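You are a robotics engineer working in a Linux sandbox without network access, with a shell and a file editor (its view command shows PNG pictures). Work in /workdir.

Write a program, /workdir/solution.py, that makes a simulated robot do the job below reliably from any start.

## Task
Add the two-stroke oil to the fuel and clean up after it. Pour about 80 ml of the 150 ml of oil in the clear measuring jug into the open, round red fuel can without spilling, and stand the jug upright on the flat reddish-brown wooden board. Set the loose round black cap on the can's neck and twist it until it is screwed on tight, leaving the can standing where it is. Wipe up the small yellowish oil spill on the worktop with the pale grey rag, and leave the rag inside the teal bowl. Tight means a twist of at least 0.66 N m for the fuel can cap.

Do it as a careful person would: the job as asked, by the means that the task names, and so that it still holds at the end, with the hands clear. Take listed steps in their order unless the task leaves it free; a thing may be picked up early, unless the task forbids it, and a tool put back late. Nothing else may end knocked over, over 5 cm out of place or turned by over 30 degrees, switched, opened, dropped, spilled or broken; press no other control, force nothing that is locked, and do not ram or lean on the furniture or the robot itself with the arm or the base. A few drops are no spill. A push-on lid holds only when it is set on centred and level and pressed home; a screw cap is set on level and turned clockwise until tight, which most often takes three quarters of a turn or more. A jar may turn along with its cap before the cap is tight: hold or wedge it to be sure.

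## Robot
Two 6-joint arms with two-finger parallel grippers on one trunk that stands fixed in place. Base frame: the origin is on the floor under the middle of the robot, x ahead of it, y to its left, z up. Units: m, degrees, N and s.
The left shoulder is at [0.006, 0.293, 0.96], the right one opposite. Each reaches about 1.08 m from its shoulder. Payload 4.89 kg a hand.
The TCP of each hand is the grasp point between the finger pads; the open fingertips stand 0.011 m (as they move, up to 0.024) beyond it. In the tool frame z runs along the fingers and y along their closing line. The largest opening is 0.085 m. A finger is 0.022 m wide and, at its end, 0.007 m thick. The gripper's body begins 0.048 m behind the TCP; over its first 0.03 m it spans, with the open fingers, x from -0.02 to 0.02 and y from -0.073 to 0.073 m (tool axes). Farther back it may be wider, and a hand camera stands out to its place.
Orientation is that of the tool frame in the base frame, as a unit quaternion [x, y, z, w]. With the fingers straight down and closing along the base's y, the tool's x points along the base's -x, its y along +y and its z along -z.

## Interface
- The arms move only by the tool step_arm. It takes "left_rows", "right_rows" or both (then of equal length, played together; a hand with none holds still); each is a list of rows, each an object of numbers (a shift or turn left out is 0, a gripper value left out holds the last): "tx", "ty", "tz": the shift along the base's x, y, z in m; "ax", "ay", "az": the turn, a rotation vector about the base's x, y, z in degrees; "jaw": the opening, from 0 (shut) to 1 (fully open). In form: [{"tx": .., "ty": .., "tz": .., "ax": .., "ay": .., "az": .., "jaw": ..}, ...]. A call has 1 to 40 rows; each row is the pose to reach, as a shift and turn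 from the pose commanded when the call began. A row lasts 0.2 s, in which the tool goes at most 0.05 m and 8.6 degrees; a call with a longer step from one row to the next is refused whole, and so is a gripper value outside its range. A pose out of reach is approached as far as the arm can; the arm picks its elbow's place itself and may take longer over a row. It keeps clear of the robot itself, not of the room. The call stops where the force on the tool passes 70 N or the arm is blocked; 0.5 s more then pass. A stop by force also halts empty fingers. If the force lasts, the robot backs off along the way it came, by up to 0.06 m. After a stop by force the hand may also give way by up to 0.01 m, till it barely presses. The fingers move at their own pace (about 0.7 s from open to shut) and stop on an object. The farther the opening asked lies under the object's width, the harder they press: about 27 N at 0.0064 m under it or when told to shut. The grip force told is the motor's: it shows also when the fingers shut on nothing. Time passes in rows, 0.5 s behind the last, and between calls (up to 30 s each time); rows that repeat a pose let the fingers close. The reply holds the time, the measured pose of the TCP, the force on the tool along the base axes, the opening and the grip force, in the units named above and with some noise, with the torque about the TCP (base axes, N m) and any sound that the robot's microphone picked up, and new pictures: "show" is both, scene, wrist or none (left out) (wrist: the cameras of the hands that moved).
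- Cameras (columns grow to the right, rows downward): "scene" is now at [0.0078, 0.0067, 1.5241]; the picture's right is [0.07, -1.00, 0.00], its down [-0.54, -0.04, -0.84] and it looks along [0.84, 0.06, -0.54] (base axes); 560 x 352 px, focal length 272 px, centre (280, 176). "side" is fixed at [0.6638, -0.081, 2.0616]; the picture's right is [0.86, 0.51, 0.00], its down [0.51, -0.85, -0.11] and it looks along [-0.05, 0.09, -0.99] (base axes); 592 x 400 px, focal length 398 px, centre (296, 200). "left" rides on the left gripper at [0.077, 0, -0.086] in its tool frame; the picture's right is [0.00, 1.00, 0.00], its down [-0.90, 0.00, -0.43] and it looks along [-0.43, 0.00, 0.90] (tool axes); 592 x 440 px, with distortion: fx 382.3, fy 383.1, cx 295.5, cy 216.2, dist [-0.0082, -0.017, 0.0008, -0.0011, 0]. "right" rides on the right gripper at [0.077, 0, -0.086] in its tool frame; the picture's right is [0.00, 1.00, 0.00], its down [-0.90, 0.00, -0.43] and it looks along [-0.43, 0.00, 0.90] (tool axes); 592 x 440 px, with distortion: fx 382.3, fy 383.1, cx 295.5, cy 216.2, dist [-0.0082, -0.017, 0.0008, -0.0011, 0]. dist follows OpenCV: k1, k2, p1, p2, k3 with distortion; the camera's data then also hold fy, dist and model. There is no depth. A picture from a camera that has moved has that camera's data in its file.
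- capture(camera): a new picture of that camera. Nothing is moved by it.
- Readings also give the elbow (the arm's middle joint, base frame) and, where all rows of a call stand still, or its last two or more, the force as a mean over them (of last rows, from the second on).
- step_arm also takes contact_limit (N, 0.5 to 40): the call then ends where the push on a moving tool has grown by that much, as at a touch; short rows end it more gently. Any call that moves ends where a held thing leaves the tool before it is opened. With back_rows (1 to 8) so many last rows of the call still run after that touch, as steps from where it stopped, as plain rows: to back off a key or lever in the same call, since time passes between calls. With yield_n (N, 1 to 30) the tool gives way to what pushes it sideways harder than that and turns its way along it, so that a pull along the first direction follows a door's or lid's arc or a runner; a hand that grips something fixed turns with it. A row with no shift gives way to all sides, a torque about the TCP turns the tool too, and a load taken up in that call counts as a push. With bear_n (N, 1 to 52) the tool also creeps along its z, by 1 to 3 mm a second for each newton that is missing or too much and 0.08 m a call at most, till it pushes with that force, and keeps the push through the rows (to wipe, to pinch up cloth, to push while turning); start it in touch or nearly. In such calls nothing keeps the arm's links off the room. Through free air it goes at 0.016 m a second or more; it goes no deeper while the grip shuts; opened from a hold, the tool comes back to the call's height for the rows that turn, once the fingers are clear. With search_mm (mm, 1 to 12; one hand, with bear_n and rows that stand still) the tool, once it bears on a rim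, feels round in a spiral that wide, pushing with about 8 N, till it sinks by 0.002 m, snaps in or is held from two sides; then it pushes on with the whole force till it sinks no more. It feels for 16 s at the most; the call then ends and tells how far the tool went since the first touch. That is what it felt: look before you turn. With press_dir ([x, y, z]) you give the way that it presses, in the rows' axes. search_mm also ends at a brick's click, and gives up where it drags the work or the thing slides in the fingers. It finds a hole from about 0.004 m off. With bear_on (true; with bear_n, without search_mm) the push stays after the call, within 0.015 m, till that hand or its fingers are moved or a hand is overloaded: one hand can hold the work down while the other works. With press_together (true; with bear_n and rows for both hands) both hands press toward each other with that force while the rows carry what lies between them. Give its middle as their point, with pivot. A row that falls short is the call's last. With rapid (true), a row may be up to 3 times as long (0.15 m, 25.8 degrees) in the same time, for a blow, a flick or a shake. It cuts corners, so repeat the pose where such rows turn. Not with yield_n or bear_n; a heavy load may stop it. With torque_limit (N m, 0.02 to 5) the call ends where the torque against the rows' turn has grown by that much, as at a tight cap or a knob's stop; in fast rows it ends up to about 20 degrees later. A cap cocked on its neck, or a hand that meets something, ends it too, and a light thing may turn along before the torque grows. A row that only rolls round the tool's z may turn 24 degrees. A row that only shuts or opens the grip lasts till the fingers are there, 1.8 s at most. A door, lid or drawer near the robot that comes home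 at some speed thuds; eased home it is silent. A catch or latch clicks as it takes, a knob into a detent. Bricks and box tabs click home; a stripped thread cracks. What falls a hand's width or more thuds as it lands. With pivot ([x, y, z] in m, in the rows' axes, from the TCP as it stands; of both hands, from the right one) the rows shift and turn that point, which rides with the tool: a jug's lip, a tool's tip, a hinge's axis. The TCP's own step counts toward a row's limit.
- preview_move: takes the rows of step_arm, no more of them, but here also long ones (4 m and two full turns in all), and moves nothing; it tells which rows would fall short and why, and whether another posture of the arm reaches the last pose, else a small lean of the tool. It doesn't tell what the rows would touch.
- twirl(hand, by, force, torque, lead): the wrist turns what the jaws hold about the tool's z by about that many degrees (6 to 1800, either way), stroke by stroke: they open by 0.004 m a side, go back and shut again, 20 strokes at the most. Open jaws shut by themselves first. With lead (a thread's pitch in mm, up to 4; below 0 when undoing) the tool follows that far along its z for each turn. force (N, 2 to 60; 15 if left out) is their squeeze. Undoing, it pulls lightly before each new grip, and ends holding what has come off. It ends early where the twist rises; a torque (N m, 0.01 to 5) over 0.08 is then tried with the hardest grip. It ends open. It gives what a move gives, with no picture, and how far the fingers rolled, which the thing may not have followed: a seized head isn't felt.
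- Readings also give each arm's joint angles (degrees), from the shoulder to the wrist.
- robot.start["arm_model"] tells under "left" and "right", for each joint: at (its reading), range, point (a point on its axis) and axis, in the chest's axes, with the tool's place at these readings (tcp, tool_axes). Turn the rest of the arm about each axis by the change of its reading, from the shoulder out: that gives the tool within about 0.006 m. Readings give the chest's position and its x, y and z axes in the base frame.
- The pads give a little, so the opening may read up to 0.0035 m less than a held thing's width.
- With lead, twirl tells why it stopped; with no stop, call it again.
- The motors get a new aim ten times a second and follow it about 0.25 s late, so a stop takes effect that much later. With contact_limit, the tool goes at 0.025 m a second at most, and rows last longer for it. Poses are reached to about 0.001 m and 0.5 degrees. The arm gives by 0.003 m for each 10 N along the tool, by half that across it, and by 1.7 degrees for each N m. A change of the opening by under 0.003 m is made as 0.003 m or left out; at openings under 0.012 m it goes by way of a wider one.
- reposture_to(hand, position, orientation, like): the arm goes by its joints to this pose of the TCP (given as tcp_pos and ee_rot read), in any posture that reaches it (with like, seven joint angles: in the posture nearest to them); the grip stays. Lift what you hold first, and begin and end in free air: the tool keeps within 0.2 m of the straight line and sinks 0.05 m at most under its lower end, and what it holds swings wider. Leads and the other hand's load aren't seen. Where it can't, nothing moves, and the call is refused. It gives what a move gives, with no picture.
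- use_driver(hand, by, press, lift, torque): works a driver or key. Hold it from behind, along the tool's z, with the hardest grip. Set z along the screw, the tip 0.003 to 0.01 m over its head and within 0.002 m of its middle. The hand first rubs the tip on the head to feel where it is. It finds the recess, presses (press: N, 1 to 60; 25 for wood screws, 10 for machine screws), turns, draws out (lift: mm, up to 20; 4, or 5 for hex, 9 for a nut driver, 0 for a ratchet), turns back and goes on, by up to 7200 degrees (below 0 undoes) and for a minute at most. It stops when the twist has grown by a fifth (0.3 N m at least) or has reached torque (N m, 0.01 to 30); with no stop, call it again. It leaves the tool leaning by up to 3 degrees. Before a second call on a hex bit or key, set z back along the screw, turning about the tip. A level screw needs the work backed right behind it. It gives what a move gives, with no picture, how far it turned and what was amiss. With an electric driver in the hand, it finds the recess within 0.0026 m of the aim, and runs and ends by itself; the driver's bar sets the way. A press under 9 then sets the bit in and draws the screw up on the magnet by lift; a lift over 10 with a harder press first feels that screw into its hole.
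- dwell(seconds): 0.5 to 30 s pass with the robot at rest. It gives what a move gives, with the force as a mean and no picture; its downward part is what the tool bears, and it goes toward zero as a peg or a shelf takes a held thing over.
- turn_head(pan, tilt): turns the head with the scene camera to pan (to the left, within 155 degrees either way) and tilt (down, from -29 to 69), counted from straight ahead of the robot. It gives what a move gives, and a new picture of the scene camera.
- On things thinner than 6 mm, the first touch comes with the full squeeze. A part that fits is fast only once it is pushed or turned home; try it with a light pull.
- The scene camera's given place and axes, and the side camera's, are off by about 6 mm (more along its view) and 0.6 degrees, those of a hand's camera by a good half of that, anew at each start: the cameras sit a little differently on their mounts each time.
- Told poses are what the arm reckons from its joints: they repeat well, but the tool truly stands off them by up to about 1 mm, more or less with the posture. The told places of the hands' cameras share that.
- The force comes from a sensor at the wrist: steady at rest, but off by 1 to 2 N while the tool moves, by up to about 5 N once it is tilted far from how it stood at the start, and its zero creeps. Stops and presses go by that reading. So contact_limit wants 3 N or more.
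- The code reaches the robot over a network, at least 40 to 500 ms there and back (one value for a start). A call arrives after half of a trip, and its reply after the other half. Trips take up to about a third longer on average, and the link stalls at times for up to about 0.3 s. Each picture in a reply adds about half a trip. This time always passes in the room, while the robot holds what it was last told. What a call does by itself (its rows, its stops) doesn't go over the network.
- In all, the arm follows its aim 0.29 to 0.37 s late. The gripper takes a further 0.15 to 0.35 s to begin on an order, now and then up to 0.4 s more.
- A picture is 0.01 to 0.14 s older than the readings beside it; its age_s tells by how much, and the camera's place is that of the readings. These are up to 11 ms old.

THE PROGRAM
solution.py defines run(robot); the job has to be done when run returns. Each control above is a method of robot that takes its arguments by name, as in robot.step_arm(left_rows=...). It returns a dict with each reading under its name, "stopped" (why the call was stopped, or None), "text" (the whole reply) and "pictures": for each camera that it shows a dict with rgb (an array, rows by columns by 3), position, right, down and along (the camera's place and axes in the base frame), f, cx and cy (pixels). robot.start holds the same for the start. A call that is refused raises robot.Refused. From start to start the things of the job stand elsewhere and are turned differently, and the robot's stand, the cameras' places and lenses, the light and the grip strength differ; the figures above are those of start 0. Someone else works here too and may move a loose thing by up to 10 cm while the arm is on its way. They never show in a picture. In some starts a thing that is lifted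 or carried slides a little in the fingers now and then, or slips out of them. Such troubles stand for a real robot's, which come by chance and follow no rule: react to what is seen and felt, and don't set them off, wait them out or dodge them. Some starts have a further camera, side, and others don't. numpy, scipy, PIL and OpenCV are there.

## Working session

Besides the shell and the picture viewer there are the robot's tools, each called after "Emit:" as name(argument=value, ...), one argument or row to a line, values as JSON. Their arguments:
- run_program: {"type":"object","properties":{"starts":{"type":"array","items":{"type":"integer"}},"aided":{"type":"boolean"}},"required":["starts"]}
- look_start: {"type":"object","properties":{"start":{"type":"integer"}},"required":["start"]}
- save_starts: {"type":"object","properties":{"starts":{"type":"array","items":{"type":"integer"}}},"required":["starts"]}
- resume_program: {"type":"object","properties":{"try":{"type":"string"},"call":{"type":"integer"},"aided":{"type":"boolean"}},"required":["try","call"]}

Start 0 reads:
t: 0.0
left_tcp_pos: [0.3583, 0.1488, 1.3511]
left_ee_rot: [-0.003, 1.0, 0.0, 0.0]
left_force: [0.0, 0.0, 0.0]
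left_ft_torque: [0.0, 0.0, 0.0]
left_grip_width: 0.0853
left_grasp_force: 0.0
left_joint angles: [22.9, -6.8, 0.0, 64.2, 57.5, 90.0, 23.3]
left_elbow: [0.0111, 0.4331, 1.382]
right_tcp_pos: [0.3445, -0.1785, 1.3507]
right_ee_rot: [0.001, 1.0, 0.0, 0.0]
right_force: [0.0, 0.0, 0.0]
right_ft_torque: [0.0, 0.0, 0.0]
right_grip_width: 0.0853
right_grasp_force: 0.1
right_joint angles: [19.3, -10.7, 0.0, 67.4, 56.7, 90.0, 19.3]
right_elbow: [-0.0169, -0.4402, 1.3781]
chest position: [-0.0, 0.0, 0.96]
chest axes: [[1.0, -0.0002, 0.0], [0.0002, 1.0, 0.0], [0.0, 0.0, 1.0]]
head pan, tilt: [4.1, 32.8]
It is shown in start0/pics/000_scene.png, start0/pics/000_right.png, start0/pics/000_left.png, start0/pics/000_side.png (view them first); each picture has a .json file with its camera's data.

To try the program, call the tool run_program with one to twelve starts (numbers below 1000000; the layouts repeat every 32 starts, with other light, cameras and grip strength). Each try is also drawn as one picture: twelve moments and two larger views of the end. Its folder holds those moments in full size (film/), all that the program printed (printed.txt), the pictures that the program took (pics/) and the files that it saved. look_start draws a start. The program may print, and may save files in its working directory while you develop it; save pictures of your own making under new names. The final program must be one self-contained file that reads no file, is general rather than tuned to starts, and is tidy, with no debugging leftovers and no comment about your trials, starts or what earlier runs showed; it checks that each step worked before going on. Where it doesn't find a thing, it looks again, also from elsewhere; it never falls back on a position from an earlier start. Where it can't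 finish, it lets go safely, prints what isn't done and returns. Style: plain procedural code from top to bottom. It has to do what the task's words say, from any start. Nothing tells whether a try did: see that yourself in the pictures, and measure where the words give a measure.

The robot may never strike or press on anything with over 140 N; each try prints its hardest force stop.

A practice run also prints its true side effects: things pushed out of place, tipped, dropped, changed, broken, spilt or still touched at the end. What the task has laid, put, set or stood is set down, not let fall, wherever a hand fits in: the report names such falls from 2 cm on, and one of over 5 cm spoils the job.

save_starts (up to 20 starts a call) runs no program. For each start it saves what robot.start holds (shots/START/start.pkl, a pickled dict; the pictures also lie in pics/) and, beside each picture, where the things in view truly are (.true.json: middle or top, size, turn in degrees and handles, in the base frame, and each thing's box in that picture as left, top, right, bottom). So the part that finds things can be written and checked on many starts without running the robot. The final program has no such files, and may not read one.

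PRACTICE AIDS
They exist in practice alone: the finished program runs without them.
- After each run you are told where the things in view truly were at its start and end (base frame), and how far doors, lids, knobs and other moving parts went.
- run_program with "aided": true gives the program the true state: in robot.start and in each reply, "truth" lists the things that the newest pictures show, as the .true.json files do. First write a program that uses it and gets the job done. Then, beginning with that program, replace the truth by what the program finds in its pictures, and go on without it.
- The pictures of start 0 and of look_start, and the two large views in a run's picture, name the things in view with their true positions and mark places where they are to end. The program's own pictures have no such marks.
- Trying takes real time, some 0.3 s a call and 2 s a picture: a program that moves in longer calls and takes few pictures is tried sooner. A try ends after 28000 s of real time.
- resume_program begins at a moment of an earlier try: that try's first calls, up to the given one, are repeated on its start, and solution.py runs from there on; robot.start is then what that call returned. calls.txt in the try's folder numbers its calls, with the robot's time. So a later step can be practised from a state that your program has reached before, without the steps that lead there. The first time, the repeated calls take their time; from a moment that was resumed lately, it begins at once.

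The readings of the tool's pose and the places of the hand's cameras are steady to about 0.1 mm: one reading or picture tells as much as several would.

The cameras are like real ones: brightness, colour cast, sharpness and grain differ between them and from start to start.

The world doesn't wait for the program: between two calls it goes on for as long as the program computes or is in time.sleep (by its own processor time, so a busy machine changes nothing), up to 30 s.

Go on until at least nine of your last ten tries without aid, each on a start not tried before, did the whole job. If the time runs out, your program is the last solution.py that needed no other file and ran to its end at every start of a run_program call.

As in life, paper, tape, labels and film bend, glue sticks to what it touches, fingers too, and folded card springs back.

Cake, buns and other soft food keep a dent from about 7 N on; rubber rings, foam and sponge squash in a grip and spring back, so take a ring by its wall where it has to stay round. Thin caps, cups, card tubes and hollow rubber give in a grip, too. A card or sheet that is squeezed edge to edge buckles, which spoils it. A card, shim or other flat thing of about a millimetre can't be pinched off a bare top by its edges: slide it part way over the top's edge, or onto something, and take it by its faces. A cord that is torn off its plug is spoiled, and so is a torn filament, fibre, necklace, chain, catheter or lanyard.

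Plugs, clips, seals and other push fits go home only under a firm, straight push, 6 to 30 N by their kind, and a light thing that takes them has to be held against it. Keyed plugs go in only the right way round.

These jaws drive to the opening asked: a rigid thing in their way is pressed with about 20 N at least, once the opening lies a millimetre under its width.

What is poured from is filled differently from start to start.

```bash
cd /workdir; ls -laR . | head -50; cat start0/pics/*.json; nproc; free -g; python3 -c "import cv2, scipy, numpy; print(cv2.__version__, scipy.__version__, numpy.__version__)"; pip list 2>/dev/null
```

```text
.:
total 16
drwxr-xr-x  4 agent agent 4096 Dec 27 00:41 .
drwxr-xr-x 22 root  root  4096 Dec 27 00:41 ..
drwxr-xr-x  2 agent agent 4096 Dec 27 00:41 pics
drwxr-xr-x  3 agent agent 4096 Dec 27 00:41 start0

./pics:
total 8
drwxr-xr-x 2 agent agent 4096 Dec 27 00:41 .
drwxr-xr-x 4 agent agent 4096 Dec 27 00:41 ..

./start0:
total 12
drwxr-xr-x 3 agent agent 4096 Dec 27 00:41 .
drwxr-xr-x 4 agent agent 4096 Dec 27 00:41 ..
drwxr-xr-x 2 agent agent 4096 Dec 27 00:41 pics

./start0/pics:
total 1360
drwxr-xr-x 2 agent agent   4096 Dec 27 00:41 .
drwxr-xr-x 3 agent agent   4096 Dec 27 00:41 ..
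-rw-r--r-- 1 agent agent    274 Jan  1  1970 000_left.json
-rw-r--r-- 1 agent agent 290870 Jan  1  1970 000_left.png
-rw-r--r-- 1 agent agent    273 Jan  1  1970 000_right.json
-rw-r--r-- 1 agent agent 313152 Jan  1  1970 000_right.png
-rw-r--r-- 1 agent agent    198 Jan  1  1970 000_scene.json
-rw-r--r-- 1 agent agent 332976 Jan  1  1970 000_scene.png
-rw-r--r-- 1 agent agent    196 Jan  1  1970 000_side.json
-rw-r--r-- 1 agent agent 419424 Jan  1  1970 000_side.png
{"position": [0.2823, 0.1486, 1.4372], "right": [-0.0062, 1.0, 0.0016], "down": [0.9022, 0.0048, 0.4313], "along": [0.4313, 0.0041, -0.9022], "f": 382.3, "cx": 295.5, "cy": 216.2, "fy": 383.1, "dist": [-0.0082, -0.017, 0.0008, -0.0011, 0], "model": "radial", "age_s": 0.043}{"position": [0.268, -0.1785, 1.4365], "right": [0.0016, 1.0, 0.001], "down": [0.9023, -0.0019, 0.4311], "along": [0.4311, 0.0001, -0.9023], "f": 382.3, "cx": 295.5, "cy": 216.2, "fy": 383.1, "dist": [-0.0082, -0.017, 0.0008, -0.0011, 0], "model": "radial", "age_s": 0.043}{"position": [0.0078, 0.0067, 1.5241], "right": [0.0707, -0.9975, 0.0], "down": [-0.5402, -0.0383, -0.8407], "along": [0.8386, 0.0594, -0.5415], "f": 272.4, "cx": 280.0, "cy": 176.0, "age_s": 0.055}{"position": [0.6638, -0.081, 2.0616], "right": [0.8579, 0.5138, 0.0], "down": [0.511, -0.8531, -0.1058], "along": [-0.0544, 0.0908, -0.9944], "f": 397.5, "cx": 296.0, "cy": 200.0, "age_s": 0.109}2
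               total        used        free      shared  buff/cache   available
Mem:               3           0           3           0           0           3
Swap:              0           0           0
4.12.0 1.16.1 2.3.5
```

View /workdir/start0/pics/000_scene.png

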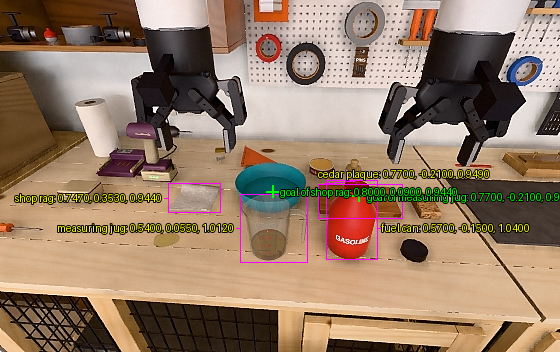

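View /workdir/start0/pics/000_side.png

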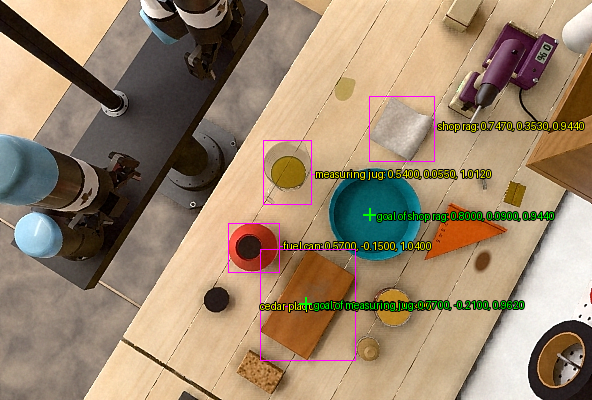

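View /workdir/start0/pics/000_left.png

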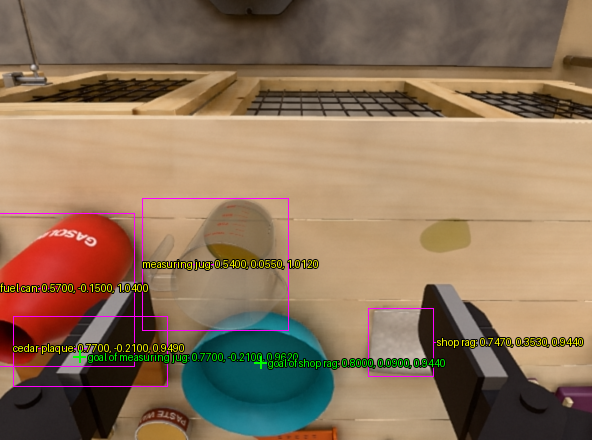

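View /workdir/start0/pics/000_right.png

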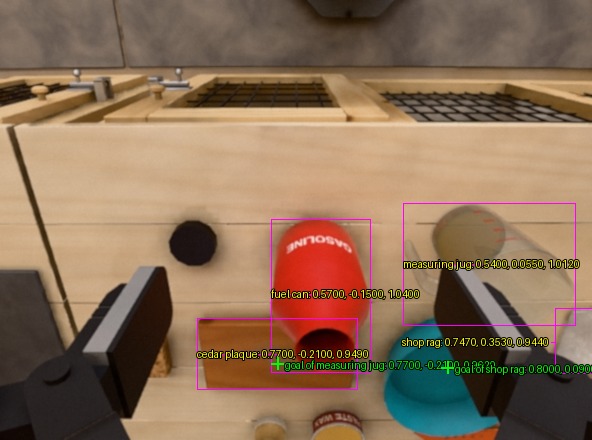

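Emit:
save_starts(
  starts=[0,1,2,3,4,5,6,7,8,9,10,11,12,13,14,15,16,17,18,19],
)

```text
shots/0: start.pkl, pics/000_scene.true.json, pics/000_right.true.json, pics/000_left.true.json, pics/000_side.true.json
shots/1: start.pkl, pics/000_scene.true.json, pics/000_right.true.json, pics/000_left.true.json, pics/000_side.true.json
shots/2: start.pkl, pics/000_scene.true.json, pics/000_right.true.json, pics/000_left.true.json, pics/000_side.true.json
shots/3: start.pkl, pics/000_scene.true.json, pics/000_right.true.json, pics/000_left.true.json, pics/000_side.true.json
shots/4: start.pkl, pics/000_scene.true.json, pics/000_right.true.json, pics/000_left.true.json, pics/000_side.true.json
shots/5: start.pkl, pics/000_scene.true.json, pics/000_right.true.json, pics/000_left.true.json, pics/000_side.true.json
shots/6: start.pkl, pics/000_scene.true.json, pics/000_right.true.json, pics/000_left.true.json, pics/000_side.true.json
shots/7: start.pkl, pics/000_scene.true.json, pics/000_right.true.json, pics/000_left.true.json, pics/000_side.true.json
shots/8: start.pkl, pics/000_scene.true.json, pics/000_right.true.json, pics/000_left.true.json, pics/000_side.true.json
shots/9: start.pkl, pics/000_scene.true.json, pics/000_right.true.json, pics/000_left.true.json, pics/000_side.true.json
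shots/10: start.pkl, pics/000_scene.true.json, pics/000_right.true.json, pics/000_left.true.json, pics/000_side.true.json
shots/11: start.pkl, pics/000_scene.true.json, pics/000_right.true.json, pics/000_left.true.json, pics/000_side.true.json
shots/12: start.pkl, pics/000_scene.true.json, pics/000_right.true.json, pics/000_left.true.json, pics/000_side.true.json
shots/13: start.pkl, pics/000_scene.true.json, pics/000_right.true.json, pics/000_left.true.json, pics/000_side.true.json
shots/14: start.pkl, pics/000_scene.true.json, pics/000_right.true.json, pics/000_left.true.json, pics/000_side.true.json
shots/15: start.pkl, pics/000_scene.true.json, pics/000_right.true.json, pics/000_left.true.json, pics/000_side.true.json
shots/16: start.pkl, pics/000_scene.true.json, pics/000_right.true.json, pics/000_left.true.json, pics/000_side.true.json
shots/17: start.pkl, pics/000_scene.true.json, pics/000_right.true.json, pics/000_left.true.json, pics/000_side.true.json
shots/18: start.pkl, pics/000_scene.true.json, pics/000_right.true.json, pics/000_left.true.json, pics/000_side.true.json
shots/19: start.pkl, pics/000_scene.true.json, pics/000_right.true.json, pics/000_left.true.json, pics/000_side.true.json
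```

Emit:
save_starts(
  starts=[20,21,22,23,24,25,26,27,28,29,30,31],
)

```text
shots/20: start.pkl, pics/000_scene.true.json, pics/000_right.true.json, pics/000_left.true.json, pics/000_side.true.json
shots/21: start.pkl, pics/000_scene.true.json, pics/000_right.true.json, pics/000_left.true.json, pics/000_side.true.json
shots/22: start.pkl, pics/000_scene.true.json, pics/000_right.true.json, pics/000_left.true.json, pics/000_side.true.json
shots/23: start.pkl, pics/000_scene.true.json, pics/000_right.true.json, pics/000_left.true.json, pics/000_side.true.json
shots/24: start.pkl, pics/000_scene.true.json, pics/000_right.true.json, pics/000_left.true.json, pics/000_side.true.json
shots/25: start.pkl, pics/000_scene.true.json, pics/000_right.true.json, pics/000_left.true.json, pics/000_side.true.json
shots/26: start.pkl, pics/000_scene.true.json, pics/000_right.true.json, pics/000_left.true.json, pics/000_side.true.json
shots/27: start.pkl, pics/000_scene.true.json, pics/000_right.true.json, pics/000_left.true.json, pics/000_side.true.json
shots/28: start.pkl, pics/000_scene.true.json, pics/000_right.true.json, pics/000_left.true.json, pics/000_side.true.json
shots/29: start.pkl, pics/000_scene.true.json, pics/000_right.true.json, pics/000_left.true.json, pics/000_side.true.json
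shots/30: start.pkl, pics/000_scene.true.json, pics/000_right.true.json, pics/000_left.true.json, pics/000_side.true.json
shots/31: start.pkl, pics/000_scene.true.json, pics/000_right.true.json, pics/000_left.true.json, pics/000_side.true.json
```

```bash
cd /workdir; ls -R shots/0; cat shots/0/pics/*.true.json; python3 -c "
import pickle, numpy as np
d=pickle.load(open('shots/0/start.pkl','rb'))
for k,v in d.items():
    if k=='pictures':
        for c,p in v.items(): print(c,{a:(b if a!='rgb' else b.shape) for a,b in p.items()})
    else: print(k,':',v)
"
```

```text
shots/0:
pics
start.pkl

shots/0/pics:
000_left.json
000_left.png
000_left.true.json
000_right.json
000_right.png
000_right.true.json
000_scene.json
000_scene.png
000_scene.true.json
000_side.json
000_side.png
000_side.true.json
{"time_s": 0.0, "things": [{"name": "measuring jug", "centre": [0.54, 0.055, 1.012], "size": [0.173, 0.12, 0.145], "yaw": -90.0, "tilt": 0, "foot_top_z": [0.94, 1.085], "handles": [[0.54, -0.025, 1.02]], "box": [142, 198, 288, 330]}, {"name": "fuel can", "centre": [0.57, -0.15, 1.04], "size": [0.12, 0.117, 0.2], "yaw": -90.0, "tilt": 0, "foot_top_z": [0.94, 1.14], "box": [-10, 213, 134, 366]}, {"name": "cedar plaque", "centre": [0.77, -0.21, 0.949], "size": [0.26, 0.15, 0.019], "yaw": -90.0, "tilt": 0, "foot_top_z": [0.94, 0.959], "box": [13, 316, 167, 386]}, {"name": "shop rag", "centre": [0.747, 0.353, 0.944], "corners": [[0.82, 0.28, 0.941], [0.818, 0.418, 0.952], [0.68, 0.423, 0.941], [0.684, 0.277, 0.946]], "top_z": 0.964, "own_corners": [[0.68, 0.423, 0.941], [0.679, 0.416, 0.942], [0.679, 0.412, 0.944], [0.688, 0.417, 0.946]], "lies_open": 0.29, "box": [368, 308, 433, 376]}, {"name": "water pan", "top": [0.8, 0.09, 0.944], "size": [0.163, 0.163], "yaw": -90.0}]}{"time_s":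 0.0, "things": [{"name": "measuring jug", "centre": [0.54, 0.055, 1.012], "size": [0.173, 0.12, 0.145], "yaw": -90.0, "tilt": 0, "foot_top_z": [0.94, 1.085], "handles": [[0.54, -0.025, 1.02]], "box": [403, 203, 575, 325]}, {"name": "fuel can", "centre": [0.57, -0.15, 1.04], "size": [0.12, 0.117, 0.2], "yaw": -90.0, "tilt": 0, "foot_top_z": [0.94, 1.14], "box": [271, 219, 370, 372]}, {"name": "cedar plaque", "centre": [0.77, -0.21, 0.949], "size": [0.26, 0.15, 0.019], "yaw": -90.0, "tilt": 0, "foot_top_z": [0.94, 0.959], "box": [197, 318, 357, 389]}, {"name": "shop rag", "centre": [0.747, 0.353, 0.944], "corners": [[0.82, 0.28, 0.941], [0.818, 0.418, 0.952], [0.68, 0.423, 0.941], [0.684, 0.277, 0.946]], "top_z": 0.964, "own_corners": [[0.68, 0.423, 0.941], [0.679, 0.416, 0.942], [0.679, 0.412, 0.944], [0.688, 0.417, 0.946]], "lies_open": 0.29, "box": [555, 308, 599, 373]}, {"name": "water pan", "top": [0.8, 0.09, 0.944], "size": [0.163, 0.163], "yaw": -90.0}]}{"time_s": 0.0, "things": [{"name": "measuring jug", "centre": [0.54, 0.055, 1.012], "size": [0.173, 0.12, 0.145], "yaw": -90.0, "tilt": 0, "foot_top_z": [0.94, 1.085], "handles": [[0.54, -0.025, 1.02]], "box": [240, 194, 307, 262]}, {"name": "fuel can", "centre": [0.57, -0.15, 1.04], "size": [0.12, 0.117, 0.2], "yaw": -90.0, "tilt": 0, "foot_top_z": [0.94, 1.14], "box": [326, 180, 377, 259]}, {"name": "cedar plaque", "centre": [0.77, -0.21, 0.949], "size": [0.26, 0.15, 0.019], "yaw": -90.0, "tilt": 0, "foot_top_z": [0.94, 0.959], "box": [318, 184, 402, 218]}, {"name": "shop rag", "centre": [0.747, 0.353, 0.944], "corners": [[0.82, 0.28, 0.941], [0.818, 0.418, 0.952], [0.68, 0.423, 0.941], [0.684, 0.277, 0.946]], "top_z": 0.964, "own_corners": [[0.68, 0.423, 0.941], [0.679, 0.416, 0.942], [0.679, 0.412, 0.944], [0.688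, 0.417, 0.946]], "lies_open": 0.29, "box": [168, 183, 220, 212]}, {"name": "water pan", "top": [0.8, 0.09, 0.944], "size": [0.163, 0.163], "yaw": -90.0}]}{"time_s": 0.0, "things": [{"name": "measuring jug", "centre": [0.54, 0.055, 1.012], "size": [0.173, 0.12, 0.145], "yaw": -90.0, "tilt": 0, "foot_top_z": [0.94, 1.085], "handles": [[0.54, -0.025, 1.02]], "box": [263, 140, 311, 204]}, {"name": "fuel can", "centre": [0.57, -0.15, 1.04], "size": [0.12, 0.117, 0.2], "yaw": -90.0, "tilt": 0, "foot_top_z": [0.94, 1.14], "box": [228, 223, 279, 272]}, {"name": "cedar plaque", "centre": [0.77, -0.21, 0.949], "size": [0.26, 0.15, 0.019], "yaw": -90.0, "tilt": 0, "foot_top_z": [0.94, 0.959], "box": [260, 249, 355, 360]}, {"name": "shop rag", "centre": [0.747, 0.353, 0.944], "corners": [[0.82, 0.28, 0.941], [0.818, 0.418, 0.952], [0.68, 0.423, 0.941], [0.684, 0.277, 0.946]], "top_z": 0.964, "own_corners": [[0.68, 0.423, 0.941], [0.679, 0.416, 0.942], [0.679, 0.412, 0.944], [0.688, 0.417, 0.946]], "lies_open": 0.29, "box": [369, 96, 434, 161]}, {"name": "water pan", "top": [0.8, 0.09, 0.944], "size": [0.163, 0.163], "yaw": -90.0}]}stopped : None
text : t: 0.0
left_tcp_pos: [0.3583, 0.1488, 1.3511]
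left_ee_rot: [-0.003, 1.0, 0.0, 0.0]
left_force: [0.0, 0.0, 0.0]
left_ft_torque: [0.0, 0.0, 0.0]
left_grip_width: 0.0853
left_grasp_force: 0.0
left_joint angles: [22.9, -6.8, 0.0, 64.2, 57.5, 90.0, 23.3]
left_elbow: [0.0111, 0.4331, 1.382]
right_tcp_pos: [0.3445, -0.1785, 1.3507]
right_ee_rot: [0.001, 1.0, 0.0, 0.0]
right_force: [0.0, 0.0, 0.0]
right_ft_torque: [0.0, 0.0, 0.0]
right_grip_width: 0.0853
right_grasp_force: 0.1
right_joint angles: [19.3, -10.7, 0.0, 67.4, 56.7, 90.0, 19.3]
right_elbow: [-0.0169, -0.4402, 1.3781]
chest position: [-0.0, 0.0, 0.96]
chest axes: [[1.0, -0.0002, 0.0], [0.0002, 1.0, 0.0], [0.0, 0.0, 1.0]]
head pan, tilt: [4.1, 32.8]
t : 0.0
left_tcp_pos : [0.3583, 0.1488, 1.3511]
left_ee_rot : [-0.003, 1.0, 0.0, 0.0]
left_force : [0.0, 0.0, 0.0]
left_ft_torque : [0.0, 0.0, 0.0]
left_grip_width : 0.0853
left_grasp_force : 0.0
left_joint angles : [22.9, -6.8, 0.0, 64.2, 57.5, 90.0, 23.3]
left_elbow : [0.0111, 0.4331, 1.382]
right_tcp_pos : [0.3445, -0.1785, 1.3507]
right_ee_rot : [0.001, 1.0, 0.0, 0.0]
right_force : [0.0, 0.0, 0.0]
right_ft_torque : [0.0, 0.0, 0.0]
right_grip_width : 0.0853
right_grasp_force : 0.1
right_joint angles : [19.3, -10.7, 0.0, 67.4, 56.7, 90.0, 19.3]
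right_elbow : [-0.0169, -0.4402, 1.3781]
chest position : [-0.0, 0.0, 0.96]
chest axes : [[1.0, -0.0002, 0.0], [0.0002, 1.0, 0.0], [0.0, 0.0, 1.0]]
head pan, tilt : [4.1, 32.8]
scene {'position': array([0.0078, 0.0067, 1.5241]), 'right': array([ 0.0707, -0.9975,  0.    ]), 'down': array([-0.5402, -0.0383, -0.8407]), 'along': array([ 0.8386,  0.0594, -0.5415]), 'f': 272.4, 'cx': 280.0, 'cy': 176.0, 'age_s': 0.055, 'rgb': (352, 560, 3)}
right {'position': array([ 0.268 , -0.1785,  1.4365]), 'right': array([0.0016, 1.    , 0.001 ]), 'down': array([ 0.9023, -0.0019,  0.4311]), 'along': array([ 4.311e-01,  1.000e-04, -9.023e-01]), 'f': 382.3, 'cx': 295.5, 'cy': 216.2, 'fy': 383.1, 'dist': array([-0.0082, -0.017 ,  0.0008, -0.0011,  0.    ]), 'model': 'radial', 'age_s': 0.043, 'rgb': (440, 592, 3)}
left {'position': array([0.2823, 0.1486, 1.4372]), 'right': array([-0.0062,  1.    ,  0.0016]), 'down': array([0.9022, 0.0048, 0.4313]), 'along': array([ 0.4313,  0.0041, -0.9022]), 'f': 382.3, 'cx': 295.5, 'cy': 216.2, 'fy': 383.1, 'dist': array([-0.0082, -0.017 ,  0.0008, -0.0011,  0.    ]), 'model': 'radial', 'age_s': 0.043, 'rgb': (440, 592, 3)}
side {'position': array([ 0.6638, -0.081 ,  2.0616]), 'right': array([0.8579, 0.5138, 0.    ]), 'down': array([ 0.511 , -0.8531, -0.1058]), 'along': array([-0.0544,  0.0908, -0.9944]), 'f': 397.5, 'cx': 296.0, 'cy': 200.0, 'age_s': 0.109, 'rgb': (400, 592, 3)}
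arm_model : {'left': {'at': [22.9, -6.8, 0.0, 64.22, 57.45, 90.03, 23.3], 'range': [[-170.0, 170.0], [-95.0, 112.0], [0.0, 0.0], [2.0, 164.0], [-66.0, 273.0], [-170.0, 170.0], [-175.0, 175.0]], 'point': [[0.06, 0.42, 0.0], [0.0063, 0.2929, 0.0], [0.0063, 0.2929, 0.0], [0.0109, 0.4331, 0.422], [0.3153, 0.3046, 0.6331], [0.2658, 0.1876, 0.6331], [0.358, 0.1487, 0.5331]], 'axis': [[0.0, 0.0, -1.0], [0.3891, 0.9212, 0.0], [0.0, 0.0, 0.0], [0.3891, 0.9212, 0.0], [-0.3891, -0.9212, 0.0], [0.9212, -0.3891, 0.0004], [-0.0006, -0.0004, 1.0]], 'slides': [False, False, False, False, False, False, False], 'tcp': [0.3581, 0.1488, 0.3911], 'tool_axes': [[-1.0, -0.0071, -0.0006], [-0.0071, 1.0, 0.0004], [0.0006, 0.0004, -1.0]]}, 'right': {'at': [19.29, -10.74, 0.0, 67.41, 56.69, 90.01, 19.34], 'range': [[-170.0, 170.0], [-95.0, 112.0], [0.0, 0.0], [2.0, 164.0], [-66.0, 273.0], [-170.0, 170.0], [-175.0, 175.0]], 'point': [[0.06, -0.42, 0.0], [0.0144, -0.2897, 0.0], [0.0144, -0.2897, 0.0], [-0.017, -0.4396, 0.4176], [0.2921, -0.3313, 0.6329], [0.2501, -0.2115, 0.6329], [0.3446, -0.1785, 0.533]], 'axis': [[0.0, 0.0, 1.0], [-0.3304, 0.9439, 0.0], [0.0, 0.0, 0.0], [-0.3304, 0.9439, 0.0], [0.3304, -0.9439, 0.0], [-0.9439, -0.3304, -0.0004], [0.0004, -0.0001, -1.0]], 'slides': [False, False, False, False, False, False, False], 'tcp': [0.3446, -0.1785, 0.3909], 'tool_axes': [[-1.0, 0.0008, -0.0004], [0.0008, 1.0, -0.0001], [0.0004, -0.0001, -1.0]]}}
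```

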